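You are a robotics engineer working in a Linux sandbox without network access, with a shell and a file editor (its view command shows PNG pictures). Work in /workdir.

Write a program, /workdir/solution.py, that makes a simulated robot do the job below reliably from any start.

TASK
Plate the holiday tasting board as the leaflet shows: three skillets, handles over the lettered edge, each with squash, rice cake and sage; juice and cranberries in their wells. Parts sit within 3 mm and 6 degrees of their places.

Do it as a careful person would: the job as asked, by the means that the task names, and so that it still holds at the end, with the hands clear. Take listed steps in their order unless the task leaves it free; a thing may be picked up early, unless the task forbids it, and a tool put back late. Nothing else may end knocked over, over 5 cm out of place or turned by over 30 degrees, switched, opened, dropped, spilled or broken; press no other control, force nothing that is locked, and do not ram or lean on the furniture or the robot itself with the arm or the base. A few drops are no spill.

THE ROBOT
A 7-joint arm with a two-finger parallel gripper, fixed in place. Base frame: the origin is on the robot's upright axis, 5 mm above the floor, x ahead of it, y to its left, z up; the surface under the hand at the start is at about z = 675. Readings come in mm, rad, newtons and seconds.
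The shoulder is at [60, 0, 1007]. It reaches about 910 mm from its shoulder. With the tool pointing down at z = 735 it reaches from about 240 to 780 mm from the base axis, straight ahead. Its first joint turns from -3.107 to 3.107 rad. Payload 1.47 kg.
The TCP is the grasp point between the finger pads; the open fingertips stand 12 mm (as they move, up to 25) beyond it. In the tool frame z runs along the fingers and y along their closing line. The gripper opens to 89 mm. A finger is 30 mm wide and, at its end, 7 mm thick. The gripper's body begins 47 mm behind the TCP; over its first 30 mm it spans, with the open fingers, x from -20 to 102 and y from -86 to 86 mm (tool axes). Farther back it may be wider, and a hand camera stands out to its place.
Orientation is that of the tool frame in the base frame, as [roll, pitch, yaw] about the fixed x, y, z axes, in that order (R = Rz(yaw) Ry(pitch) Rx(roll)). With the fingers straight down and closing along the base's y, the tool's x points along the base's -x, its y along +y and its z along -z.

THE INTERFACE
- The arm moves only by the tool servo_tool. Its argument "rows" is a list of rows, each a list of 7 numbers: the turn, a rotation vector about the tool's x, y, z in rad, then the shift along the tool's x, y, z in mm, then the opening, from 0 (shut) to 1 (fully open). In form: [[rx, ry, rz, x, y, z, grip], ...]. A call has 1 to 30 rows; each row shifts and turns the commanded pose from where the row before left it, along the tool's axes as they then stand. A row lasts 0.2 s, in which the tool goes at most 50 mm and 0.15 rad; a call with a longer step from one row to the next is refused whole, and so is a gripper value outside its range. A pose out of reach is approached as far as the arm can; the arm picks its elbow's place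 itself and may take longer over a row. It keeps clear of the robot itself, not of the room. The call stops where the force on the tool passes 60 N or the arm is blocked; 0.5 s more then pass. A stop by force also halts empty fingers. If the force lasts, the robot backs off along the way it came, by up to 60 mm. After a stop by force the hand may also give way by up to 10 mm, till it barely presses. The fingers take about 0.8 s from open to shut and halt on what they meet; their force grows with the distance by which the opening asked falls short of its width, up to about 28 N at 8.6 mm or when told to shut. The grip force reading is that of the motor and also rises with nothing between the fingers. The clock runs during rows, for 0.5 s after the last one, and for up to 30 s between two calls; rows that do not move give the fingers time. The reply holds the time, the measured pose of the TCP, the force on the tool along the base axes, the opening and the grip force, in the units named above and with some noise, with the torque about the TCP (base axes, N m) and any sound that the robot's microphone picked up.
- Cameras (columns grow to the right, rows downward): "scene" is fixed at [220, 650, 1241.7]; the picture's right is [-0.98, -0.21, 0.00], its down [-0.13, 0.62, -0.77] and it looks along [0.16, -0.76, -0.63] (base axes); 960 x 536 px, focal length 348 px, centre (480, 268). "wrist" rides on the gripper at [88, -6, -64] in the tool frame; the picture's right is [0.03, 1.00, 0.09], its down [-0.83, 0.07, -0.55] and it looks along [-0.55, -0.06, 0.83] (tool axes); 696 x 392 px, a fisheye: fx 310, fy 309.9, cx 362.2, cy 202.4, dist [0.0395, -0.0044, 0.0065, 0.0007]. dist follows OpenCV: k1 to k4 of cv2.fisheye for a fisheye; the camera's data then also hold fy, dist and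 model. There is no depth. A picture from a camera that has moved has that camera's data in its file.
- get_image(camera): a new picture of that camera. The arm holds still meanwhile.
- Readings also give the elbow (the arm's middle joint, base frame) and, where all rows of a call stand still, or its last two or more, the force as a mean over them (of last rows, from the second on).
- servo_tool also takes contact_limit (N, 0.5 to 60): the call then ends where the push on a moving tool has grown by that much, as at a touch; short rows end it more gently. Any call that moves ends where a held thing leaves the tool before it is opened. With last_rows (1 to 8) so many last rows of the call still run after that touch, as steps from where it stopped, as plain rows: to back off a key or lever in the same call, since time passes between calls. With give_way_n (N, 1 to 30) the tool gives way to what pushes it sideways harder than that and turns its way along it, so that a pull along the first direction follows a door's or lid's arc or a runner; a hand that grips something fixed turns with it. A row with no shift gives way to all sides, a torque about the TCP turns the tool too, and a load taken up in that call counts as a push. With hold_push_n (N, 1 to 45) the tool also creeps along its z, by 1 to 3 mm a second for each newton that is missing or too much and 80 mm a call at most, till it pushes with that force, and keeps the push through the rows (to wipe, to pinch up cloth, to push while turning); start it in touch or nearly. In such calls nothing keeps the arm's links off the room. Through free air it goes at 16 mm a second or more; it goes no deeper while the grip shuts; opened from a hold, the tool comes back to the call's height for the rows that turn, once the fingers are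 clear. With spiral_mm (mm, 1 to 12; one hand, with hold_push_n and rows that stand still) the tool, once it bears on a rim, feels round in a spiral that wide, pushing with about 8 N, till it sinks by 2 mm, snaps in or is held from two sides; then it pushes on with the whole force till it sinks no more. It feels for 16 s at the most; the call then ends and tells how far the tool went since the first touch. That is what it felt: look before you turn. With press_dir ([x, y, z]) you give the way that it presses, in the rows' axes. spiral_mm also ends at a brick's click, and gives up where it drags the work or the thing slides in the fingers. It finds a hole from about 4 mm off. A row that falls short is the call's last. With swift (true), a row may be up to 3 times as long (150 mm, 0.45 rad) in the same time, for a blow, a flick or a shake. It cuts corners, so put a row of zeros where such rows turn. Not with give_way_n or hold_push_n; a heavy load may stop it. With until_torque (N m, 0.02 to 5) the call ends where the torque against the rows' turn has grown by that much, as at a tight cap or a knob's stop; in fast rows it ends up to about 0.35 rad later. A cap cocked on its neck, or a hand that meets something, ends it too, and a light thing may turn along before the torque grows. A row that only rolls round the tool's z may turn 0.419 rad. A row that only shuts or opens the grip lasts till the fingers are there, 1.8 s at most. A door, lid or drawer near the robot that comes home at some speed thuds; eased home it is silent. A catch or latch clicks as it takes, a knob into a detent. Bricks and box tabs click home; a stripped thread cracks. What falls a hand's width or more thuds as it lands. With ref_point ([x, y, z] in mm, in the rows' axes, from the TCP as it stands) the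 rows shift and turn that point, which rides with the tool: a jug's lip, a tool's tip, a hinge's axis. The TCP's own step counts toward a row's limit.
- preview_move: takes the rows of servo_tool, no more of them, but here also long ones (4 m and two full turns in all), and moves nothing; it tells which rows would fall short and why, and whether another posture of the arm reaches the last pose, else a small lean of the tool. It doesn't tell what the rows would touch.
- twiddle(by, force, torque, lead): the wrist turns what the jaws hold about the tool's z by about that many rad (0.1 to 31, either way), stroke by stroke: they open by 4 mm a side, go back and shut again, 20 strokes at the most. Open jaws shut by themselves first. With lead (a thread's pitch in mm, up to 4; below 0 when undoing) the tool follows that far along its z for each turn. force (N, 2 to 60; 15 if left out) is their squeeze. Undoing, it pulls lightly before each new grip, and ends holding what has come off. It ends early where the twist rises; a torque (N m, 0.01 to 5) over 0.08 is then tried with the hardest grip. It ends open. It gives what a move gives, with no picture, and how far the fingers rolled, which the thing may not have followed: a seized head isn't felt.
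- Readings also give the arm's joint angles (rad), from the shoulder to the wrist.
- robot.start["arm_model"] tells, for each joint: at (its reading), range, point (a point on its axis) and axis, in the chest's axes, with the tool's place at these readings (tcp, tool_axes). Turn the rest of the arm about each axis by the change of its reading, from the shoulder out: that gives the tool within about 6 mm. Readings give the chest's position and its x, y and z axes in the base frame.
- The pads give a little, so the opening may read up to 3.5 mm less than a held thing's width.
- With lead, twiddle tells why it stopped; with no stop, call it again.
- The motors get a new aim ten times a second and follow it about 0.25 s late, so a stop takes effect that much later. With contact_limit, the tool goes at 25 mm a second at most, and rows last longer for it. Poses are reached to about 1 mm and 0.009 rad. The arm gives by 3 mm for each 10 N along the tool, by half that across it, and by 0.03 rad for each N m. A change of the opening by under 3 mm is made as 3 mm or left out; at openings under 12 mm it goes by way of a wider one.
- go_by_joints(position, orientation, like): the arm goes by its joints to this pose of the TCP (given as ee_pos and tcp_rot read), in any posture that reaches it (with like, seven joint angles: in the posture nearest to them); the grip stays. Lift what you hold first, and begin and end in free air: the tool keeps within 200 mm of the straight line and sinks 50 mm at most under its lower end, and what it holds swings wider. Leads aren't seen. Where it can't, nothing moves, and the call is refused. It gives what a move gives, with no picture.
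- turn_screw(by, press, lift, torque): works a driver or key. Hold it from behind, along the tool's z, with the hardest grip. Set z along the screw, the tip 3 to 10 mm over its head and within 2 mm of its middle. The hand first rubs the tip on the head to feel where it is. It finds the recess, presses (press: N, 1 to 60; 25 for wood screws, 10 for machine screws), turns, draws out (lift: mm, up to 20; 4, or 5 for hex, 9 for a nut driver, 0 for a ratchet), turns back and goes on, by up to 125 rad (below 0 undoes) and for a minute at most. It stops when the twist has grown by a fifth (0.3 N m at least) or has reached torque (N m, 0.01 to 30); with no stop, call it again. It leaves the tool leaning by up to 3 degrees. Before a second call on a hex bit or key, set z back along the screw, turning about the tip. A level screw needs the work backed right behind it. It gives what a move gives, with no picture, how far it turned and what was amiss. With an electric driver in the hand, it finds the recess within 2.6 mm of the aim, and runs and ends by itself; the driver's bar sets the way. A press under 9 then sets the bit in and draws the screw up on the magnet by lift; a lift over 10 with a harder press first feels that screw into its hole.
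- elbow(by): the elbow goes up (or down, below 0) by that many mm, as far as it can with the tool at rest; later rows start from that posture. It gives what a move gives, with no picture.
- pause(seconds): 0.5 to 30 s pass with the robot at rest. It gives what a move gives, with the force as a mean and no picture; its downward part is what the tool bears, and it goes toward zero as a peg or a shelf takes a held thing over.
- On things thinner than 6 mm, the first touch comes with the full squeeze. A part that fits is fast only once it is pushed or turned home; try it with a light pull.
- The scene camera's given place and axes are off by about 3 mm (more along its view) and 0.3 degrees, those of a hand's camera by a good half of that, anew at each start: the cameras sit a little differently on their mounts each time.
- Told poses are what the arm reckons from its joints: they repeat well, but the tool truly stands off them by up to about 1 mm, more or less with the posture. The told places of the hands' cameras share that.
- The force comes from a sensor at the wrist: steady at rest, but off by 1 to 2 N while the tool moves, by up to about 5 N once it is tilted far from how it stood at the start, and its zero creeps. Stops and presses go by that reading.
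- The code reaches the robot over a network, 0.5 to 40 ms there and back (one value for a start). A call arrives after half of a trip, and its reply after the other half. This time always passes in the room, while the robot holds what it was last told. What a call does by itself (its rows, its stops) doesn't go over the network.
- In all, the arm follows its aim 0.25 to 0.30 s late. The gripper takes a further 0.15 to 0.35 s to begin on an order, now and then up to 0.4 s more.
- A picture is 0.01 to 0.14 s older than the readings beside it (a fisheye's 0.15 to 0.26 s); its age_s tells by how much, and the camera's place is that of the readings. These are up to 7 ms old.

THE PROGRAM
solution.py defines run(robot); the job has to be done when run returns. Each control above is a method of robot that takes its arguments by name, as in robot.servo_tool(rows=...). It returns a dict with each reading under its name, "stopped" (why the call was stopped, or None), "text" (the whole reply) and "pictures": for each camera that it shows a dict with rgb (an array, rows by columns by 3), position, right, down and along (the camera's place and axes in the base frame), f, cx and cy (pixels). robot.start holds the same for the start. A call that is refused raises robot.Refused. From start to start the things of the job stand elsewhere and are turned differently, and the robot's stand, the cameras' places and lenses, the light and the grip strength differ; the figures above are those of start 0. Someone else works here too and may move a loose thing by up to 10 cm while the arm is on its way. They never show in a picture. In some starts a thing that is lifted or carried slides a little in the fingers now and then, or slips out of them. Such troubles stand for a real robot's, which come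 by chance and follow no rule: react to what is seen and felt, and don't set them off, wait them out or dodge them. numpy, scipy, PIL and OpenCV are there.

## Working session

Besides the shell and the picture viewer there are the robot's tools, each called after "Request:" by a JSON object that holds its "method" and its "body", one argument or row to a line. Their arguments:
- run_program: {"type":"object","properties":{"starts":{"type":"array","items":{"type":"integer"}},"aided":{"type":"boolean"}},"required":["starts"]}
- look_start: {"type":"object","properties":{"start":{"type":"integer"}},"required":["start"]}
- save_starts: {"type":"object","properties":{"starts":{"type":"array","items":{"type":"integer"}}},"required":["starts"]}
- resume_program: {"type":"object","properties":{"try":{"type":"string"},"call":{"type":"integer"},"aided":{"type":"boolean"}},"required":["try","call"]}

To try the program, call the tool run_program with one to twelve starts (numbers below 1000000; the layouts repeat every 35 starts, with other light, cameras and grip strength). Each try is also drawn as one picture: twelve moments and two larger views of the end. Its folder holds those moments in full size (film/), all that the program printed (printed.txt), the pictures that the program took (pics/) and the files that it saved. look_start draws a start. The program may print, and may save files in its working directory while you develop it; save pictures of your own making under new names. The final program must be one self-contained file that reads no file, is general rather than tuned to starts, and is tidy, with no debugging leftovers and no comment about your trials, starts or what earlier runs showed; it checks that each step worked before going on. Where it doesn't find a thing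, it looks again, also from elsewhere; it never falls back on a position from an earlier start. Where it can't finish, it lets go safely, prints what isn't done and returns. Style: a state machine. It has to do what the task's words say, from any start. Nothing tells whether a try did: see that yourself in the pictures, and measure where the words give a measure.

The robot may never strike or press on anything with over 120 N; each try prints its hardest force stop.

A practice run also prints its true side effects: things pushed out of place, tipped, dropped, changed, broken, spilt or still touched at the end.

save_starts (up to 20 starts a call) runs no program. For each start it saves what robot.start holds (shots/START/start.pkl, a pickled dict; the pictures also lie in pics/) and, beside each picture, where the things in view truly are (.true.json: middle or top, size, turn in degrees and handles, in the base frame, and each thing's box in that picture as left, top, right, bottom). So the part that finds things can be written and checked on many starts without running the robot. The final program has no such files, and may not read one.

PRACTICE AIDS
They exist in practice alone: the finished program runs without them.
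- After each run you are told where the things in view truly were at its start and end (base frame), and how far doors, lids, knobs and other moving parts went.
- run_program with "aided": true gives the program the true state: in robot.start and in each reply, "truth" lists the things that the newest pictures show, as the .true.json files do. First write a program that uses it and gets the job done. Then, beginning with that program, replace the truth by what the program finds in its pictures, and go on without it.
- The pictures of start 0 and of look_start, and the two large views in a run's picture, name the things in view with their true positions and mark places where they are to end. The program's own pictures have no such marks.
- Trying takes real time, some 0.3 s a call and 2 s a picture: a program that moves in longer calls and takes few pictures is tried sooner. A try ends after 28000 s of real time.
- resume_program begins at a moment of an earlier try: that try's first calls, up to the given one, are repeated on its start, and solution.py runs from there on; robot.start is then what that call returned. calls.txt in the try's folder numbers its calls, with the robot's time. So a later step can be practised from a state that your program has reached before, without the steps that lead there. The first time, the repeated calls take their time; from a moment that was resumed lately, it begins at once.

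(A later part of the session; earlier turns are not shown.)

Request:
{"method": "run_program", "body": {
  "starts": [119,126,129,140,141,142],
  "aided": true
}}

```text
start 119: the program ran to its end; ended at 744 s after 528 calls; force stops 0; side effects: none; picture: runs/044_start119/film.png
truly, at the start (base frame, mm): tasting board middle [449.0, 6.0, 670.0], turned -82.0 degrees; mini skillet middle [434.0, -257.0, 670.0], turned 83.0 degrees; small juice bottle middle [485.0, -448.0, 700.0], turned -101.0 degrees; squash slice middle [373.0, 270.0, 671.0], turned 70.0 degrees; rice cake middle [362.0, 347.0, 673.0], turned -95.0 degrees; sage tip middle [370.0, 404.0, 673.0], turned -48.0 degrees; mini skillet middle [580.0, -291.0, 670.0], turned -6.0 degrees; small juice bottle middle [456.0, -359.0, 700.0], turned 135.0 degrees; squash slice middle [461.0, 272.0, 671.0], turned 173.0 degrees; rice cake middle [429.0, 333.0, 673.0], turned 20.0 degrees; sage tip middle [445.0, 407.0, 673.0], turned -40.0 degrees; mini skillet middle [845.0, -252.0, 670.0], turned -65.0 degrees; small juice bottle middle [728.0, -187.0, 700.0], turned 10.0 degrees; squash slice middle [539.0, 256.0, 671.0], turned 33.0 degrees; rice cake middle [504.0, 320.0, 673.0], turned 170.0 degrees; sage tip middle [521.0, 409.0, 673.0], turned -32.0 degrees
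truly, at the end (base frame, mm): tasting board middle [449.0, 6.0, 670.0], turned -82.0 degrees; mini skillet middle [401.0, 0.0, 683.0], turned -82.0 degrees; small juice bottle middle [494.0, 72.0, 712.0], turned -93.0 degrees; squash slice middle [409.0, 101.0, 684.0], turned 63.0 degrees; rice cake middle [409.0, 101.0, 701.0], turned -102.0 degrees; sage tip middle [409.0, 100.0, 718.0], turned -82.0 degrees; mini skillet middle [387.0, 98.0, 683.0], turned -82.0 degrees; small juice bottle middle [503.0, 13.0, 712.0], turned 142.0 degrees; squash slice middle [422.0, 3.0, 684.0], turned 166.0 degrees; rice cake middle [422.0, 3.0, 701.0], turned 12.0 degrees; sage tip middle [422.0, 2.0, 718.0], turned -82.0 degrees; mini skillet middle [414.0, -98.0, 683.0], turned -83.0 degrees; small juice bottle middle [487.0, 131.0, 712.0], turned 18.0 degrees; squash slice middle [435.0, -95.0, 684.0], turned 26.0 degrees; rice cake middle [435.0, -95.0, 701.0], turned 162.0 degrees; sage tip middle [434.0, -96.0, 718.0], turned -82.0 degrees
The board is plated.

start 126: the program ran to its end; ended at 715 s after 516 calls; force stops 0; side effects: none; picture: runs/044_start126/film.png
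truly, at the start (base frame, mm): tasting board middle [480.0, -103.0, 706.0], turned -114.0 degrees; mini skillet middle [321.0, 8.0, 706.0], turned -169.0 degrees; small juice bottle middle [380.0, -590.0, 737.0], turned -58.0 degrees; squash slice middle [476.0, 188.0, 707.0], turned -21.0 degrees; rice cake middle [479.0, 249.0, 709.0], turned -166.0 degrees; sage tip middle [496.0, 311.0, 708.0], turned -55.0 degrees; mini skillet middle [377.0, -376.0, 706.0], turned -2.0 degrees; small juice bottle middle [272.0, -339.0, 737.0], turned -135.0 degrees; squash slice middle [570.0, 183.0, 707.0], turned 53.0 degrees; rice cake middle [553.0, 255.0, 709.0], turned -61.0 degrees; sage tip middle [577.0, 305.0, 708.0], turned -47.0 degrees; mini skillet middle [551.0, -450.0, 706.0], turned 49.0 degrees; small juice bottle middle [576.0, -592.0, 737.0], turned 127.0 degrees; squash slice middle [655.0, 147.0, 707.0], turned -158.0 degrees; rice cake middle [634.0, 233.0, 709.0], turned 76.0 degrees; sage tip middle [658.0, 299.0, 708.0], turned -39.0 degrees
truly, at the end (base frame, mm): tasting board middle [480.0, -103.0, 706.0], turned -114.0 degrees; mini skillet middle [434.0, -81.0, 720.0], turned -114.0 degrees; small juice bottle middle [558.0, -70.0, 751.0], turned -52.0 degrees; squash slice middle [499.0, 2.0, 721.0], turned -60.0 degrees; rice cake middle [498.0, 3.0, 738.0], turned -175.0 degrees; sage tip middle [498.0, 2.0, 758.0], turned -114.0 degrees; mini skillet middle [478.0, 12.0, 720.0], turned -114.0 degrees; small juice bottle middle [532.0, -126.0, 751.0], turned -130.0 degrees; squash slice middle [455.0, -91.0, 721.0], turned 44.0 degrees; rice cake middle [454.0, -92.0, 738.0], turned -70.0 degrees; sage tip middle [455.0, -92.0, 758.0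], turned -114.0 degrees; mini skillet middle [392.0, -176.0, 720.0], turned -114.0 degrees; small juice bottle middle [584.0, -13.0, 751.0], turned 132.0 degrees; squash slice middle [413.0, -186.0, 721.0], turned -167.0 degrees; rice cake middle [412.0, -185.0, 738.0], turned 67.0 degrees; sage tip middle [411.0, -186.0, 758.0], turned -114.0 degrees
The board is plated.

start 129: the program ran to its end; ended at 858 s after 641 calls; force stops 0; side effects: none; picture: runs/044_start129/film.png
truly, at the start (base frame, mm): tasting board middle [426.0, -76.0, 842.0], turned 168.0 degrees; mini skillet middle [296.0, -465.0, 842.0], turned -177.0 degrees; small juice bottle middle [596.0, -537.0, 879.0], turned 12.0 degrees; squash slice middle [431.0, 135.0, 843.0], turned -106.0 degrees; rice cake middle [408.0, 201.0, 845.0], turned 98.0 degrees; sage tip middle [405.0, 294.0, 844.0], turned -46.0 degrees; mini skillet middle [449.0, -346.0, 842.0], turned 14.0 degrees; small juice bottle middle [587.0, -391.0, 879.0], turned -120.0 degrees; squash slice middle [508.0, 133.0, 843.0], turned -155.0 degrees; rice cake middle [488.0, 219.0, 845.0], turned 10.0 degrees; sage tip middle [497.0, 301.0, 844.0], turned -38.0 degrees; mini skillet middle [802.0, -374.0, 842.0], turned 85.0 degrees; small juice bottle middle [587.0, -323.0, 879.0], turned -32.0 degrees; squash slice middle [603.0, 122.0, 843.0], turned 89.0 degrees; rice cake middle [608.0, 232.0, 845.0], turned -140.0 degrees; sage tip middle [589.0, 307.0, 844.0], turned -30.0 degrees
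truly, at the end (base frame, mm): tasting board middle [426.0, -76.0, 842.0], turned 168.0 degrees; mini skillet middle [551.0, -44.0, 858.0], turned 168.0 degrees; small juice bottle middle [548.0, -166.0, 895.0], turned 15.0 degrees; squash slice middle [545.0, -69.0, 859.0], turned -133.0 degrees; rice cake middle [545.0, -68.0, 880.0], turned 85.0 degrees; sage tip middle [546.0, -68.0, 902.0], turned -12.0 degrees; mini skillet middle [439.0, -20.0, 858.0], turned 168.0 degrees; small juice bottle middle [481.0, -151.0, 895.0], turned -117.0 degrees; squash slice middle [434.0, -43.0, 859.0], turned -152.0 degrees; rice cake middle [434.0, -44.0, 880.0], turned -2.0 degrees; sage tip middle [434.0, -44.0, 902.0], turned -12.0 degrees; mini skillet middle [326.0, 4.0, 858.0], turned 168.0 degrees; small juice bottle middle [413.0, -137.0, 895.0], turned -29.0 degrees; squash slice middle [322.0, -19.0, 859.0], turned 92.0 degrees; rice cake middle [321.0, -20.0, 880.0], turned -147.0 degrees; sage tip middle [322.0, -20.0, 902.0], turned -12.0 degrees
GRASP: the rice cake did not get there: stopped in row 1: the held thing left the tool; the commanded pose is now the measured one
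GRASP: the cranberry pot is not under the fingers
The board is plated.

start 140: the program ran to its end; ended at 734 s after 554 calls; force stops 0; side effects: none; picture: runs/044_start140/film.png
truly, at the start (base frame, mm): tasting board middle [550.0, 43.0, 686.0], turned 4.0 degrees; mini skillet middle [447.0, -200.0, 686.0], turned -4.0 degrees; small juice bottle middle [490.0, -288.0, 718.0], turned 100.0 degrees; squash slice middle [431.0, 231.0, 686.0], turned 158.0 degrees; rice cake middle [444.0, 293.0, 688.0], turned -74.0 degrees; sage tip middle [429.0, 372.0, 688.0], turned -42.0 degrees; mini skillet middle [581.0, -206.0, 686.0], turned 2.0 degrees; small juice bottle middle [492.0, -362.0, 718.0], turned -1.0 degrees; squash slice middle [532.0, 252.0, 686.0], turned 39.0 degrees; rice cake middle [500.0, 307.0, 688.0], turned -29.0 degrees; sage tip middle [514.0, 384.0, 688.0], turned -34.0 degrees; mini skillet middle [733.0, -203.0, 686.0], turned -84.0 degrees; small juice bottle middle [766.0, -280.0, 718.0], turned -121.0 degrees; squash slice middle [637.0, 236.0, 686.0], turned 77.0 degrees; rice cake middle [586.0, 335.0, 688.0], turned -52.0 degrees; sage tip middle [599.0, 396.0, 688.0], turned -26.0 degrees
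truly, at the end (base frame, mm): tasting board middle [550.0, 43.0, 686.0], turned 4.0 degrees; mini skillet middle [656.0, 1.0, 700.0], turned 4.0 degrees; small juice bottle middle [546.0, 99.0, 732.0], turned 104.0 degrees; squash slice middle [452.0, 8.0, 701.0], turned 147.0 degrees; rice cake middle [654.0, 23.0, 719.0], turned -84.0 degrees; sage tip middle [452.0, 8.0, 738.0], turned 4.0 degrees; mini skillet middle [453.0, -14.0, 700.0], turned 4.0 degrees; small juice bottle middle [485.0, 94.0, 732.0], turned 3.0 degrees; squash slice middle [553.0, 14.0, 701.0], turned 29.0 degrees; rice cake middle [451.0, 8.0, 719.0], turned -41.0 degrees; sage tip middle [553.0, 15.0, 738.0], turned 4.0 degrees; mini skillet middle [554.0, -7.0, 700.0], turned 4.0 degrees; small juice bottle middle [425.0, 89.0, 732.0], turned -136.0 degrees; squash slice middle [654.0, 23.0, 701.0], turned 82.0 degrees; rice cake middle [552.0, 15.0, 719.0], turned -63.0 degrees; sage tip middle [654.0, 22.0, 738.0], turned 4.0 degrees
GRASP: the rice cake did not get there: stopped in row 1: the held thing left the tool; the commanded pose is now the measured one
The board is plated.

start 141: the program ran to its end; ended at 718 s after 524 calls; force stops 0; side effects: none; picture: runs/044_start141/film.png
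truly, at the start (base frame, mm): tasting board middle [449.0, -145.0, 674.0], turned -4.0 degrees; mini skillet middle [319.0, -320.0, 674.0], turned 5.0 degrees; small juice bottle middle [280.0, -423.0, 704.0], turned 24.0 degrees; squash slice middle [381.0, 61.0, 675.0], turned 121.0 degrees; rice cake middle [382.0, 142.0, 677.0], turned -21.0 degrees; sage tip middle [406.0, 210.0, 676.0], turned -63.0 degrees; mini skillet middle [431.0, -344.0, 674.0], turned 7.0 degrees; small juice bottle middle [411.0, -526.0, 704.0], turned -25.0 degrees; squash slice middle [460.0, 63.0, 675.0], turned 42.0 degrees; rice cake middle [450.0, 135.0, 677.0], turned 137.0 degrees; sage tip middle [484.0, 192.0, 676.0], turned -55.0 degrees; mini skillet middle [542.0, -337.0, 674.0], turned -13.0 degrees; small juice bottle middle [666.0, -415.0, 704.0], turned 162.0 degrees; squash slice middle [538.0, 36.0, 675.0], turned -143.0 degrees; rice cake middle [522.0, 101.0, 677.0], turned 177.0 degrees; sage tip middle [561.0, 174.0, 676.0], turned -47.0 degrees
truly, at the end (base frame, mm): tasting board middle [449.0, -144.0, 674.0], turned -4.0 degrees; mini skillet middle [554.0, -205.0, 687.0], turned -4.0 degrees; small juice bottle middle [455.0, -84.0, 717.0], turned 35.0 degrees; squash slice middle [337.0, -166.0, 688.0], turned 117.0 degrees; rice cake middle [338.0, -165.0, 705.0], turned -28.0 degrees; sage tip middle [338.0, -166.0, 723.0], turned -4.0 degrees; mini skillet middle [338.0, -191.0, 687.0], turned -1.0 degrees; small juice bottle middle [389.0, -80.0, 717.0], turned -13.0 degrees; squash slice middle [446.0, -174.0, 688.0], turned 19.0 degrees; rice cake middle [447.0, -174.0, 705.0], turned 133.0 degrees; sage tip middle [447.0, -173.0, 723.0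], turned -4.0 degrees; mini skillet middle [445.0, -197.0, 687.0], turned -4.0 degrees; small juice bottle middle [322.0, -75.0, 717.0], turned 86.0 degrees; squash slice middle [556.0, -181.0, 688.0], turned -146.0 degrees; rice cake middle [556.0, -181.0, 705.0], turned -173.0 degrees; sage tip middle [556.0, -180.0, 723.0], turned -4.0 degrees
The board is plated.

start 142: the program ran to its end; ended at 729 s after 512 calls; force stops 0; side effects: none; picture: runs/044_start142/film.png
truly, at the start (base frame, mm): tasting board middle [582.0, -128.0, 713.0], turned 175.0 degrees; mini skillet middle [410.0, -370.0, 713.0], turned -48.0 degrees; small juice bottle middle [505.0, -652.0, 744.0], turned -18.0 degrees; squash slice middle [495.0, 95.0, 713.0], turned -79.0 degrees; rice cake middle [527.0, 182.0, 715.0], turned -161.0 degrees; sage tip middle [555.0, 260.0, 715.0], turned -68.0 degrees; mini skillet middle [540.0, -413.0, 713.0], turned -23.0 degrees; small juice bottle middle [526.0, -549.0, 744.0], turned 152.0 degrees; squash slice middle [580.0, 79.0, 713.0], turned 42.0 degrees; rice cake middle [619.0, 141.0, 715.0], turned -14.0 degrees; sage tip middle [637.0, 234.0, 715.0], turned -60.0 degrees; mini skillet middle [665.0, -401.0, 713.0], turned 172.0 degrees; small juice bottle middle [411.0, -554.0, 744.0], turned 28.0 degrees; squash slice middle [651.0, 67.0, 713.0], turned 9.0 degrees; rice cake middle [696.0, 112.0, 715.0], turned -175.0 degrees; sage tip middle [718.0, 207.0, 715.0], turned -52.0 degrees
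truly, at the end (base frame, mm): tasting board middle [582.0, -128.0, 713.0], turned 175.0 degrees; mini skillet middle [697.0, -85.0, 726.0], turned 174.0 degrees; small juice bottle middle [709.0, -201.0, 758.0], turned -7.0 degrees; squash slice middle [695.0, -107.0, 727.0], turned -69.0 degrees; rice cake middle [694.0, -108.0, 745.0], turned -167.0 degrees; sage tip middle [694.0, -108.0, 764.0], turned -6.0 degrees; mini skillet middle [586.0, -73.0, 726.0], turned 175.0 degrees; small juice bottle middle [642.0, -195.0, 758.0], turned 161.0 degrees; squash slice middle [584.0, -97.0, 727.0], turned 66.0 degrees; rice cake middle [584.0, -98.0, 745.0], turned -19.0 degrees; sage tip middle [584.0, -98.0, 764.0], turned -6.0 degrees; mini skillet middle [477.0, -63.0, 726.0], turned 175.0 degrees; small juice bottle middle [576.0, -188.0, 758.0], turned 38.0 degrees; squash slice middle [475.0, -87.0, 727.0], turned 19.0 degrees; rice cake middle [475.0, -87.0, 745.0], turned 179.0 degrees; sage tip middle [475.0, -87.0, 764.0], turned -6.0 degrees
GRASP: the skillet does not stay level when held by its handle
CARRY: the board is not where it was
The board is plated.
```

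```bash
cd /workdir; ls runs | tail -20; grep -B8 -A14 "did not get there" runs/044_start129/log.txt | cut -c1-260
```

```text
039_start186
040_start114
040_start115
040_start117
040_start118
040_start119
040_start120
040_start121
040_start123
040_start125
040_start127
041_start119
042_start119
043_start119
044_start119
044_start126
044_start129
044_start140
044_start141
044_start142
LOOK call 298 shot 66 rice cake
    seen [607.6 231.1 832.7] true [0.4 0.9 0.3]  tilt 0 r 594 cost 0.87 [0.1 0.  0. ] [0.4 0.  0. ] 2
GRASP call 301 shot 67 rice cake
    there 0.93 [-0.3  0.6  0. ]
    grip 42.69 38.40 10.80
    stop 310 stopped in row 1: the held thing left the tool; the commanded pose is  [607.  230.8 873.7] [ 0.1  0.2 -0.4]
    fit_at 0.88 0.80
    fit_at 0.48 0.80
  !! Setback('the rice cake did not get there: stopped in row 1: the held thing left the tool; the commanded pose is now the measured one')
    fit_at 0.88 0.80
    fit_at 0.00 0.80
SET_ASIDE call 313 shot 70 rice cake
CARRY call 313 shot 70 rice cake
    inhand [1.4 1.  0.6]  tilt 0 43.20 0.90
SET_DOWN call 314 shot 70 rice cake
    stop 316 stopped in row 18: the force on the tool changed by as much as was ask [407.6 200.9 867.6] [0.3 0.2 0. ]
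    lower [-0.6 -0.2  0.2] 0.60
CHOOSE call 318 shot 70 
LOOK call 318 shot 70 rice cake
    seen [408.5 201.9 832.7] true [0.5 0.1 0.3]  tilt 0 r 403 cost 0.86 [-0.3  0.   0. ] [0.1 0.  0. ] 2
GRASP call 322 shot 71 rice cake
    there 0.95 [-0.2  0.1  0. ]
    grip 42.39 42.80 0.90
```

```bash
cd /workdir; cat src/e_job.py
```

```text
# --------------------------------------------------------------------------------------- job

SWEEP_STEP, SWEEP_LIMIT = np.radians(15), np.radians(105)
FAR_STATIONS, NEAR_STATIONS = [(530, 0.75)], [(410, 0.42), (320, 0.3)]  # distance and pitch
ANGLE_TOLERANCE = np.radians(3.5)
LIMIT, ANGLE_LIMIT = 2.8, np.radians(5)
MOST_TRIES, MOST_SETBACKS = 10, 40


class State(Enum):
    SURVEY = auto()
    CALIBRATE = auto()
    TAKE_STOCK = auto()
    CHOOSE = auto()
    LOOK = auto()
    SEARCH = auto()
    LOCATE = auto()
    GRASP = auto()
    CARRY = auto()
    FIND_BOARD = auto()
    SET_DOWN = auto()
    SET_ASIDE = auto()
    CHECK = auto()
    INSPECT = auto()
    DONE = auto()


class Job:
    """The state machine: each state is the method of its name, and returns the next state."""

    def __init__(self, robot):
        self.robot = robot
        self.arm = Arm(robot)
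        self.world = World()
        self.home = self.arm.pose
        self.world.table = self.home.p[2] - 200
        self.mount = Pose()    # how the camera sits off its told pose
        self.sweep_views = {}
        self.sweeps = 0
        self.part = None       # the part in work, with its well and plan
        self.well = None
        self.plan = None
        self.board_in_doubt = False
        self.board_just_found = False
        self.inspections = 0
        self.setbacks = 0

    def run(self):
        state = State.SURVEY
        while state is not State.DONE and self.setbacks < MOST_SETBACKS:
            try:
                state = getattr(self, state.name.lower())()
            except (Setback, ValueError, self.robot.Refused) as setback:
                print(f"{state.name}: {setback}")
                state = self.recover(state)
        self.finish()

    # ---- moving and looking

    @property
    def holding(self):
        return self.part is not None and self.part.held

    def carried_points(self):
        """The hand and what it holds, in the tool frame."""
        tool, held = self.plan.hold.tool, part_points(self.world, self.part.kind)
        angles = (0.7, 1.4) if self.part.dangles else ()
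        held = np.vstack([held] + [swung(tool, angle) @ held for angle in angles])
        return np.vstack([hand_points(self.arm.opening), tool.inverse() @ held])

    def rest_pose(self, angle):
        return tool_pose(polar(450, angle, self.world.table + 260), angle, 0.2)

    def travel(self, goal, settle=0):
        """Takes the empty hand to the goal."""
        arm, obstacles = self.arm, self.world.obstacles()
        points = hand_points(arm.asked_opening)
        way = route(arm.aim, goal, points, obstacles)
        if arm.twisted and norm(goal.p - arm.aim.p) > 200 or not arm.can_reach(way):
            clear = polar(min(span(arm.aim.p), 490), azimuth(arm.aim.p), self.world.table + 230)
            arm.move(route(arm.aim, Pose(clear, arm.aim.R), points, obstacles))
            arm.raise_elbow(self.rest_pose(azimuth(goal.p)))
            way = route(arm.aim, goal, points, obstacles)
        if not arm.move(way, settle=settle):
            raise Setback(f"the hand did not get there: {arm.stopped or 'it fell short'}")

    def move_held(self, waypoints, step):
        arm, name = self.arm, self.part.kind.name
        arrived = arm.move(waypoints, step=step, settle=2)
        if not self.has_hold():
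            raise Setback(f"the {name} has slipped out of the fingers")
        if not arrived:
            raise Setback(f"the {name} did not get there: {arm.stopped or 'the arm fell short'}")

    def picture(self, of_held=False):
        hidden = hand_shapes(self.arm.opening)
        if self.holding and not of_held:
            hidden += [self.plan.hold.tool.inverse() @ (1.1 * shape)
                       for shape in part_shapes(self.world, self.part.kind)]
        return View(self.robot.get_image(camera="wrist")["pictures"]["wrist"], self.mount,
                    [self.arm.pose @ points for points in hidden])

    def look_at(self, point, distance, yaw):
        points = np.vstack([hand_points(self.arm.asked_opening), hand_points(FULL_OPENING)])
        self.travel(viewpoint(point, distance, yaw, points, self.world.obstacles()), settle=2)
        if self.arm.asked_opening < FULL_OPENING:
            self.arm.set_opening(FULL_OPENING)
        return self.picture()

    def look_at_part(self, kind, pose, yaw):
        return self.look_at(self.world.middle(kind, pose), 180 if kind.food else 230, yaw)

    def sweep(self, middle, half_angle):
        """Adds views on a zigzag round the base, and returns them all.

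        A sweep that starts afresh looks from far where the one before looked from near.
        """
        self.sweeps += not self.sweep_views
        ends = np.clip(middle + np.radians([-half_angle, half_angle]), -SWEEP_LIMIT, SWEEP_LIMIT)
        low, high = np.rint(ends / SWEEP_STEP).astype(int)
        stations = [(step * SWEEP_STEP, *station) for step in range(low, high + 1)
                    for station in (FAR_STATIONS if (step + self.sweeps) % 2 else NEAR_STATIONS)]
        if azimuth(self.arm.pose.p) > middle:
            stations.reverse()
        self.arm.set_opening(FULL_OPENING)
        for angle, distance, pitch in [station for station in stations if station not in self.sweep_views]:
            try:
                self.travel(tool_pose(polar(distance, angle, self.world.table + 230), angle, pitch), settle=2)
                self.sweep_views[angle, distance, pitch] = self.picture()
            except Setback as setback:
                print(f"A view is left out: {setback}")
        return list(self.sweep_views.values())

    # ---- finding out what is where

    def survey(self):
        world, angle = self.world, azimuth(self.home.p)
        world.table, world.board = self.home.p[2] - 230, None
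        self.sweep_views = {}
        self.arm.raise_elbow(self.rest_pose(angle))
        for half_angle in (45, 75, 120):
            views = self.sweep(angle, half_angle)
            table = find_table(views)
            score, board, wide = find_board(views, polar(300, angle, table + 20), 760,
                                            np.arange(0.86, 1.22, 0.02))
            if score > 0.4:
                world.table, world.board, world.wide = table, board, wide
                return State.CALIBRATE
        raise Setback("the board is not to be seen")

    def calibrate(self):
        world = self.world
        views = [view for view in self.sweep(azimuth(world.board.p), 55)
                 if view.shows(world.board @ board_outline(world.wide).points).mean() > 0.5
                 and norm((view.pose.p - world.board.p)[:2]) < 250]
        views += [self.look_at(world.board.p, 300, azimuth(world.board.p) + turn) for turn in (-2, 0, 2)]
        world.board, world.wide, self.mount, worst = calibrate(views, world.board, world.wide, False)
        if worst > 0.6:
            raise Setback("the views of the board do not agree")
        between_wells = world.board @ (world.wide * np.array([48.0, 22.0, 0.0]))
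        height = self.feel_height(between_wells, 30)
        if height is None:
            raise Setback("the board is not felt where it was seen")
        board = world.board.at_height(height)
        world.board, world.wide, self.mount, _ = calibrate(views, board, world.wide, True)
        for view in self.sweep_views.values():
            view.pose = view.told @ self.mount
        return State.TAKE_STOCK

    def feel_height(self, spot, margin):
        """The height of a surface near this spot, by a light touch; None if nothing is felt."""
        arm = self.arm
        arm.set_opening(18.0)
        yaw = azimuth(spot) + wrap(self.world.board.yaw - azimuth(spot), np.pi)
        touching = tool_pose(spot + tip_length(arm.opening) * UP, yaw)
        self.travel(touching.shifted(margin * UP), settle=1)
        for step, back in ((1.5, 3.0), (0.6, 60.0)):
            touched = not arm.move([touching.shifted(-margin / 2 * UP)], step=step, touch=2)
            height = arm.pose.p[2]
            arm.move([touching.at_height(height + back)], settle=1)
        return height - tip_length(arm.opening) if touched else None

    def take_stock(self):
        world = self.world
        for half_angle in (55, 85, 110):
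            views = self.sweep(azimuth(world.board.p), half_angle)
            world.tall = measure_tall(views, world.board, world.wide)
            world.table = world.board.p[2] - BOARD_THICKNESS * world.tall
            world.leaflet, world.leaflet_width = find_leaflet(views, world)
            self.list_parts(views)
            if len(world.parts) == sum(len(kind.wells) for kind in KINDS):
                break
            self.sweep_views = {}
        world.tray_spots = [part.pose.p for part in world.parts if part.kind.food]
        world.table_spots = [part.pose.p for part in world.parts if not part.kind.food]
        world.parts += [Part(kind, Pose(SHOULDER), lost=True)
                        for kind in KINDS for _ in kind.wells[len(world.of_kind(kind)):]]
        return State.CHOOSE

    def list_parts(self, views):
        """The best matches have the first claim to a spot; the food lies together on the tray."""
        world, matches = self.world, []
        for kind in KINDS:
            ground = world.board.at_height(world.ground(kind)).p
            matches += [(score, kind, pose)
                        for score, pose in find_parts(views, kind, world.scale, ground, 760, 2.0)]
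        world.parts = []
        for score, kind, pose in sorted(matches, key=lambda match: -match[0]):
            food = [apart(part.pose, pose) for part in world.parts if part.kind.food and kind.food]
            if (score > 0.55 and len(world.of_kind(kind)) < len(kind.wells)
                    and min(food, default=0) < 230
                    and world.obstacles().clearance(pose @ np.array([10 * UP])) > 5):
                world.parts.append(Part(kind, pose))

    def choose(self):
        """Clears what lies astray, then takes up the first open place in the leaflet's order."""
        if self.board_in_doubt:
            return State.FIND_BOARD
        strays = [(part, None) for part in self.world.parts
                  if self.world.is_astray(part) and best_plan(self.world, part, None)]
        places = [self.tasks(kind, well) for kind in KINDS for well in range(len(kind.wells))]
        for tasks in [strays] + places:
            tasks = [task for task in tasks if task[0].tries < MOST_TRIES]
            if tasks:
                self.part, self.well = min(tasks, key=lambda task: self.effort(*task))
                return State.SEARCH if self.part.lost else State.LOOK
        self.part = None
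        return State.INSPECT

    def tasks(self, kind, well):
        """The moves, as (part, well), of which any one is the next step toward filling this place."""
        world = self.world
        layers = STACK if kind in STACK else [kind]
        below, above = layers[:layers.index(kind)], layers[layers.index(kind) + 1:]
        if world.is_filled(kind, well) or not all(world.is_filled(k, well) for k in below):
            return []
        on_top = [world.at_well(k, well) for k in above if world.at_well(k, well)]
        if on_top:
            return [(on_top[-1], None)]
        if world.at_well(kind, well):
            return [(world.at_well(kind, well), well)]
        in_the_way = [part for part in world.parts if world.is_astray(part)
                      and apart(part.pose, world.place(kind, well)) < part.kind.radius + kind.radius]
        return [(part, well) for part in in_the_way or world.parts if part.kind is kind and part.well is None]

    def effort(self, part, well):
        if part.lost:
            return 200
        plan = best_plan(self.world, part, well)
        return (100 if plan is None else plan.cost) + span(part.pose.p) / 500 + 2 * part.tries

    def make_plan(self):
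        """Straight to the well if that is easy enough, else by way of a free place."""
        direct = None if self.well is None else best_plan(self.world, self.part, self.well)
        if direct is not None and direct.cost < 12:
            return direct
        aside = best_plan(self.world, self.part, None)
        return aside if direct is None or aside is not None and aside.cost + 6 < direct.cost else direct

    def look(self):
        """Measures the part from close by, and notes what else has been moved."""
        part = self.part
        part.tries += 1
        plan = self.make_plan()
        expected = part.pose
        view = self.look_at_part(part.kind, expected, plan.pick.yaw if plan else azimuth(expected.p))
        self.note_moved_parts(view)
        if apart(part.pose, expected) > 25:
            return State.LOOK
        if not self.measure(view, part, 25):
            return State.SEARCH
        self.plan = self.make_plan()
        if self.plan is None:
            raise Setback(f"there is no way to take the {part.kind.name}")
        return State.GRASP

    def measure(self, view, part, within):
        """Updates the part's pose, if the view shows it that near to where it is thought to be."""
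        scale = self.world.scale
        for _, pose in find_parts([view], part.kind, scale, part.pose.p, within + 110, 1.0, sure=0.8):
            if apart(pose, part.pose) < within:
                guess = part.pose if part.pose.tilt > 0.01 else pose
                pose, share = measure_part(view, part.kind, scale, guess, part.well is not None)
                if share > 0.45:
                    part.pose = pose
                    return True
        return False

    def note_moved_parts(self, view):
        world = self.world
        for kind in KINDS:
            loose = [part for part in world.of_kind(kind) if part.well is None and not world.is_astray(part)]
            if not loose:
                continue
            ground = view.pose.at_height(world.ground(kind)).p
            found = find_parts([view], kind, world.scale, ground, 260, 1.5)
            for score, pose in found:
                missing = [part for part in loose if apart(part.pose, pose) < 130 and not part.lost
                           and all(apart(part.pose, seen) > 10 for _, seen in found)]
                if (score > 0.72 and missing and not world.over_board(pose.p)
                        and all(apart(part.pose, pose) > 10 for part in world.parts)):
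                    min(missing, key=lambda part: apart(part.pose, pose)).pose = pose

    def search(self):
        """Looks for the part round where it was last, then all over the table."""
        world, part = self.world, self.part
        print(f"SEARCH: looking for the {part.kind.name}")
        part.well, part.placed, part.lost = None, False, True
        angle = azimuth(part.pose.p)
        last = polar(np.clip(span(part.pose.p), 300, 700), angle, world.table)
        views = [self.look_at(last + side * heading(angle + np.pi / 2), 320, angle) for side in (-70, 70)]
        found = find_stray(views, world, part, part.pose, 280, 7)
< truncated lines 315-329 >
... = [self.look_at(middle + 85 * heading(angle + turn), 220, angle) for turn in (-1.6, 0, 1.6)]
        part.kind, pose = find_stray(views, world, part, part.pose, 110, 3) or (part.kind, part.pose)
        part.pose = measure_stray(views, world, part.kind, pose)
        return State.CHOOSE

    def find_board(self):
        """Measures anew where the board is: the mean of three views in a row that agree."""
        world, agreeing = self.world, 0
        for earlier_looks, turn in enumerate((-2, 0, 2, 1, -1, -2, 0, 2)):
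            view = self.look_at(world.board.p, 330, azimuth(world.board.p) + turn)
            seen = measure_board(view, world, world.board.p, np.inf)
            agreeing = 0 if seen is None else agreeing + 1
            if agreeing:
                step = world.board.inverse() @ seen
                world.move_board(world.board @ upright(step.p / agreeing, step.yaw / agreeing), {})
            elif earlier_looks:
                world.move_board(find_moved_board(view, world) or world.board, {})
            if agreeing == 3:
                self.board_in_doubt, self.board_just_found = False, True
                return State.CHOOSE
        raise Setback("the board is not to be found")

    def look_at_well(self, part, yaw):
        """A view of a part at its well, brought into line with the board's edges round about."""
        world, well = self.world, part.kind.wells[part.well]
        for board_found_anew in (False, True):
            view = self.look_at_part(part.kind, part.pose, yaw)
            seen = measure_board(view, world, part.pose.p, 140)
            known = world.well_shifts.get(well, 0.0)
            change = (seen or world.board) @ world.board.inverse() @ part.pose.p - part.pose.p - known
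            if board_found_anew or seen is not None and norm(change) < 1.6:
                world.move_board(world.board, {**world.well_shifts, well: known + change / 2})
                view.pose = view.pose.shifted(-change / 2)
                return view
            self.find_board()

    # ---- handling a part

    def grasp(self):
        arm, part, hold, pick = self.arm, self.part, self.plan.hold, self.plan.pick
        arm.set_opening(hold.width + hold.gap)
        self.travel(approach(pick, 32), settle=2)
        if not self.still_there(part):
            raise Setback(f"the {part.kind.name} is not under the fingers")
        part.failed_grasps.append(pick)
        arm.move([pick], step=5, touch=4, settle=1)
        if norm(arm.pose.p - pick.p) > (5.0 if self.world.is_astray(part) else 2.5):
            raise Setback(f"the fingers met something on their way to the {part.kind.name}")
        miss = Pose((pick.inverse() @ arm.pose.p) * [1, 0, 1])
        hold.tool, self.plan.put = hold.tool @ miss, self.plan.put @ miss
        if part.kind.soft:
            arm.set_opening(hold.width - part.kind.pinch - 0.3 * min(len(part.failed_grasps) - 1, 3))
            arm.await_jaws()
        else:
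            arm.grip(hold.width - part.kind.pinch)
        if not (part.kind.soft or arm.gripping) or abs(arm.opening - hold.width) > 6:
            arm.set_opening(max(arm.opening, hold.width) + hold.gap)
            raise Setback(f"the fingers did not get hold of the {part.kind.name}")
        part.held, part.well, part.placed = True, None, False
        self.move_held([approach(pick, 25)], 12)
        if hold.hinged and not self.stays_level():
            self.world.handles_slip = True
            arm.move([pick], step=3, touch=6)
            self.let_go(part.pose.p[2], None)
            raise Setback("the skillet does not stay level when held by its handle")
        part.failed_grasps.pop()
        return State.CARRY

    def still_there(self, part):
        """A last look from close by, unless a look from above has since overruled one here."""
        if part.missed_at is not None and apart(part.missed_at, part.pose) < 4:
            return True
        there = self.fit_at(self.picture(), part.pose) > 0.4
        part.missed_at = None if there else part.pose
        return there

    def fit_at(self, view, pose):
        """How well the view shows the part in work at this pose, from 0 to 1."""
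        kind = self.part.kind
        seen, share = measure_part(view, kind, self.world.scale, pose, faintest=PLAIN_EDGE)
        return share if apart(seen, pose) < max(4.0, kind.radius / 7) else 0.0

    def has_hold(self):
        """The jaws' force tells it; a soft part that they do not feel is looked for between them."""
        if self.arm.gripping or not self.part.kind.soft:
            return self.arm.gripping
        view, in_hand = self.picture(of_held=True), self.arm.pose @ self.plan.hold.tool.inverse()
        return self.fit_at(view, in_hand) > max(0.45, self.fit_at(view, self.part.pose) - 0.2)

    def hold_as_seen(self):
        view = self.picture(of_held=True)
        return measure_held_skillet(view, self.world.scale, self.arm.pose, self.plan.hold.tool)

    def stays_level(self):
        """Once the handles are known to slip, they are a last resort, and some sag is put up with."""
        tool = self.hold_as_seen()
        return tool is not None and (self.world.handles_slip
                                     or (self.plan.hold.tool @ tool.inverse()).tilt < np.radians(4))

    def carry(self):
        """Takes the part over its place; a skillet, which can swing down, is watched on the way."""
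        arm, part, plan, hold = self.arm, self.part, self.plan, self.plan.hold
        way = route(arm.aim, self.hover_pose(), self.carried_points(), self.world.obstacles(without=part),
                    margin=24.0 if hold.hinged else 14.0)
        watched, tool = hold.hinged and not part.dangles, hold.tool
        for leg in np.array_split(way, len(way) // 5 + 1 if watched else 1):
            self.move_held(list(leg), 30)
            if watched and (tool := self.hold_as_seen()) is None:
                part.dangles = self.world.handles_slip = True
                raise Setback("the skillet has swung down in the fingers")
        if plan.well is not None and not self.board_just_found:
            self.board_in_doubt = measure_board(self.picture(), self.world, plan.put.p, np.inf) is None
            if self.board_in_doubt:
                raise Setback("the board is not where it was")
        levelled = plan.put @ hold.tool.inverse() @ tool
        if watched and spare_reach(levelled) > 0:
            plan.put, hold.tool = levelled, tool
            arm.move([self.hover_pose()], step=12)
        return State.SET_DOWN

    def hover_pose(self):
        lowest = self.laying_down()[0] if self.part.dangles else self.plan.put
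        return lowest.shifted((28 if self.part.kind is SKILLET else 24) * UP)

    def laying_down(self):
        """The tool's arc that rolls a dangling skillet over its far edge onto its foot."""
        put, tool = self.plan.put, self.plan.hold.tool
        points, edge = part_points(self.world, SKILLET), self.world.scale * [0, 38, 10]
        swings = [swung(tool, angle) for angle in np.radians(np.arange(80, 0, -8))]
        steps = [(edge - swing @ edge) * [1, 1, 0] - (swing @ points)[:, 2].min() * UP for swing in swings]
        return [put.shifted(put.R @ tool.R.T @ step) for step in steps]

    def set_aside(self):
        """Plans a free place for the held part."""
        world, plan = self.world, self.plan
        puts = put_costs(plan.hold, targets(world, self.part, None), world.obstacles(without=self.part))
        plan.well = None
        _, plan.put = min(puts or [(0.0, plan.pick)],
                          key=lambda put: put[0] + 0.15 * abs(wrap(put[1].yaw - self.arm.pose.yaw)))
        return State.CARRY

    def set_down(self):
        part, plan = self.part, self.plan
        if part.dangles:
            self.arm.move(self.laying_down(), step=5, touch=15)
        height = self.lower(plan.put)
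        depth = -part.kind.seat * self.world.tall - plan.hold.drop
        if plan.well is not None and not part.kind.food and height > depth / 2:
            self.feel_for_well(height, depth)
        elif height > (30 if plan.well is None else 8):
            self.board_in_doubt |= plan.well is not None
            raise Setback(f"something is in the way of the {part.kind.name}")
        if plan.hold.rights:
            part.kind, plan.hold.tool = part.kind.standing, self.world.stood_up(part.kind) @ plan.hold.tool
        self.let_go((plan.put @ plan.hold.tool.inverse()).p[2] - plan.hold.drop, plan.well)
        return State.CHOOSE if plan.well is None else State.CHECK

    def let_go(self, height, well):
        arm, part, hold = self.arm, self.part, self.plan.hold
        rested = arm.pose @ hold.tool.inverse()
        arm.set_opening(arm.opening + hold.slack)
        part.pose = upright(rested.p, rested.yaw).at_height(height)
        part.held, part.dangles, part.well = False, False, well
        arm.move([approach(arm.aim, max(30.0, part.kind.height * self.world.tall + 35 - hold.tool.p[2]))],
                 step=12)

    def lower(self, put):
        """Lowers the held part till it touches; returns how far over put the tool then is."""
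        arm, kind, hold = self.arm, self.part.kind, self.plan.hold
        step, touch = (0.8, 1.5) if kind.pinch < 5 else (1.5, 3.0)
        beyond = hold.drop + 10 if self.plan.well is None else 0 if hold.drop else 4
        if arm.move([put.shifted(12 * UP)], step=5, touch=3, settle=1):
            for attempt in range(4):
                if attempt:
                    arm.move([put.at_height(arm.pose.p[2] + 3)], settle=1)
                arm.move([put.shifted(-beyond * UP)], step=step, touch=touch)
                if apart(arm.pose, put) < 0.65:
                    break
        if arm.pose.p[2] - put.p[2] > 4 and not self.has_hold():
            raise Setback(f"the {kind.name} is no longer in the fingers")
        return arm.pose.p[2] - put.p[2]

    def feel_for_well(self, first_height, depth):
        """The part touched early: it bears on the well's rim, or has slid down in the fingers."""
        arm, put = self.arm, self.plan.put

        def feel(offset):
            arm.move([arm.aim.at_height(put.p[2] + 22), put.shifted(offset + 22 * UP)], step=12)
            return self.lower(put.shifted(offset))

        pattern = [*2.2 * circle(4), *spin(np.pi / 4) @ (3.5 * circle(4)), *5.5 * circle(8)]
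        offsets, heights = [0 * UP], [first_height]
        while pattern and len(offsets) < 20:
            dips = np.maximum(max(heights) - np.array(heights) - 0.8, 0)
            deepest = dips @ offsets / max(dips.sum(), 1e-6)
            offsets.append(deepest if norm(deepest - offsets).min() > 0.6 else pattern.pop(0))
            heights.append(feel(offsets[-1]))
            seated = max(0.4 * depth, max(heights) - 0.6 * depth)
            best = np.argmin(heights)
            if heights[best] < seated <= heights[-1]:
                heights[best] = feel(offsets[best])
            if heights[best] < seated:
                return
        self.board_in_doubt = True
        raise Setback(f"the {self.part.kind.name} does not go into its well")

    def check(self):
        """Measures how the part sits; a touch on a skillet's floor tells whether it is right down."""
        world, part = self.world, self.part
        seated = True
        if part.kind is SKILLET:
            floor = world.place(SQUASH, part.well).p
            seated = abs((self.feel_height(floor, 30) or np.inf) - floor[2]) < 2
        seen = self.measure(self.look_at_well(part, self.arm.pose.yaw), part, 12)
        self.board_just_found = False
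        if not seen:
            return State.SEARCH
        distance, angle = world.error(part)
        if part.tries < 4:
            part.placed = seated and distance < part.kind.tolerance and angle < ANGLE_TOLERANCE
        else:
            part.placed = seated and distance < LIMIT and angle < ANGLE_LIMIT
        return State.CHOOSE

    def inspect(self):
        """Looks once more at every place, since a later step may have disturbed it."""
        world = self.world
        self.inspections += 1
        if self.inspections > 3 or not any(part.placed for part in world.parts):
            return State.DONE
        self.find_board()
        for layers in (STACK, [POT], [BOTTLE]):
            for well in range(len(layers[0].wells)):
                parts = [world.at_well(kind, well) for kind in layers if world.is_filled(kind, well)]
                if not parts:
                    continue
                self.part = parts[-1]
                view = self.look_at_well(self.part, azimuth(self.part.pose.p))
                if not self.measure(view, self.part, 12):
                    return State.SEARCH
                for part in parts:
                    pose, share = measure_part(view, part.kind, world.scale, part.pose, stacked=True)
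                    if share > 0.55:
                        part.pose = pose
                    distance, angle = world.error(part)
                    part.placed = distance < LIMIT and angle < ANGLE_LIMIT
                if not all(part.placed for part in parts):
                    return State.CHOOSE
        return State.DONE

    # ---- when a step fails, and at the end

    def recover(self, failed):
        arm, part = self.arm, self.part
        self.setbacks += 1 if self.world.parts else MOST_SETBACKS / 4
        lost = self.holding and not self.has_hold()
        if lost:
            fallen = arm.pose @ self.plan.hold.tool.inverse()
            part.held = part.dangles = False
            part.pose = upright(fallen.p, fallen.yaw).at_height(self.world.ground(part.kind))
            arm.set_opening(self.plan.hold.width + self.plan.hold.slack)
        self.rise()
        if not self.world.parts:
            return State.SURVEY
        if lost or self.holding:
            return State.SEARCH if lost else State.SET_ASIDE
        return State.LOCATE if failed is State.GRASP and self.world.is_astray(part) else State.CHOOSE

    def rise(self):
        lift = self.world.table + (110 if self.holding else 170) - self.arm.aim.p[2]
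        self.arm.move([self.arm.aim.shifted(np.clip(lift, 10, 60) * UP)], step=12)

    def finish(self):
        arm, world = self.arm, self.world
        if self.holding:
            arm.move([arm.aim.at_height(world.table)], step=3, touch=3)
            arm.set_opening(arm.opening + 10)
            self.part.held = False
            self.rise()
        try:
            self.travel(self.rest_pose(azimuth(arm.pose.p)))
        except (Setback, self.robot.Refused) as setback:
            print(f"The hand is not at its rest: {setback}")
        undone = [f"{kind.name} {well + 1}" for kind in KINDS for well in range(len(kind.wells))
                  if not world.is_filled(kind, well)]
        print("Not done: " + ", ".join(undone) if undone else "The board is plated.")


def run(robot):
    Job(robot).run()
```

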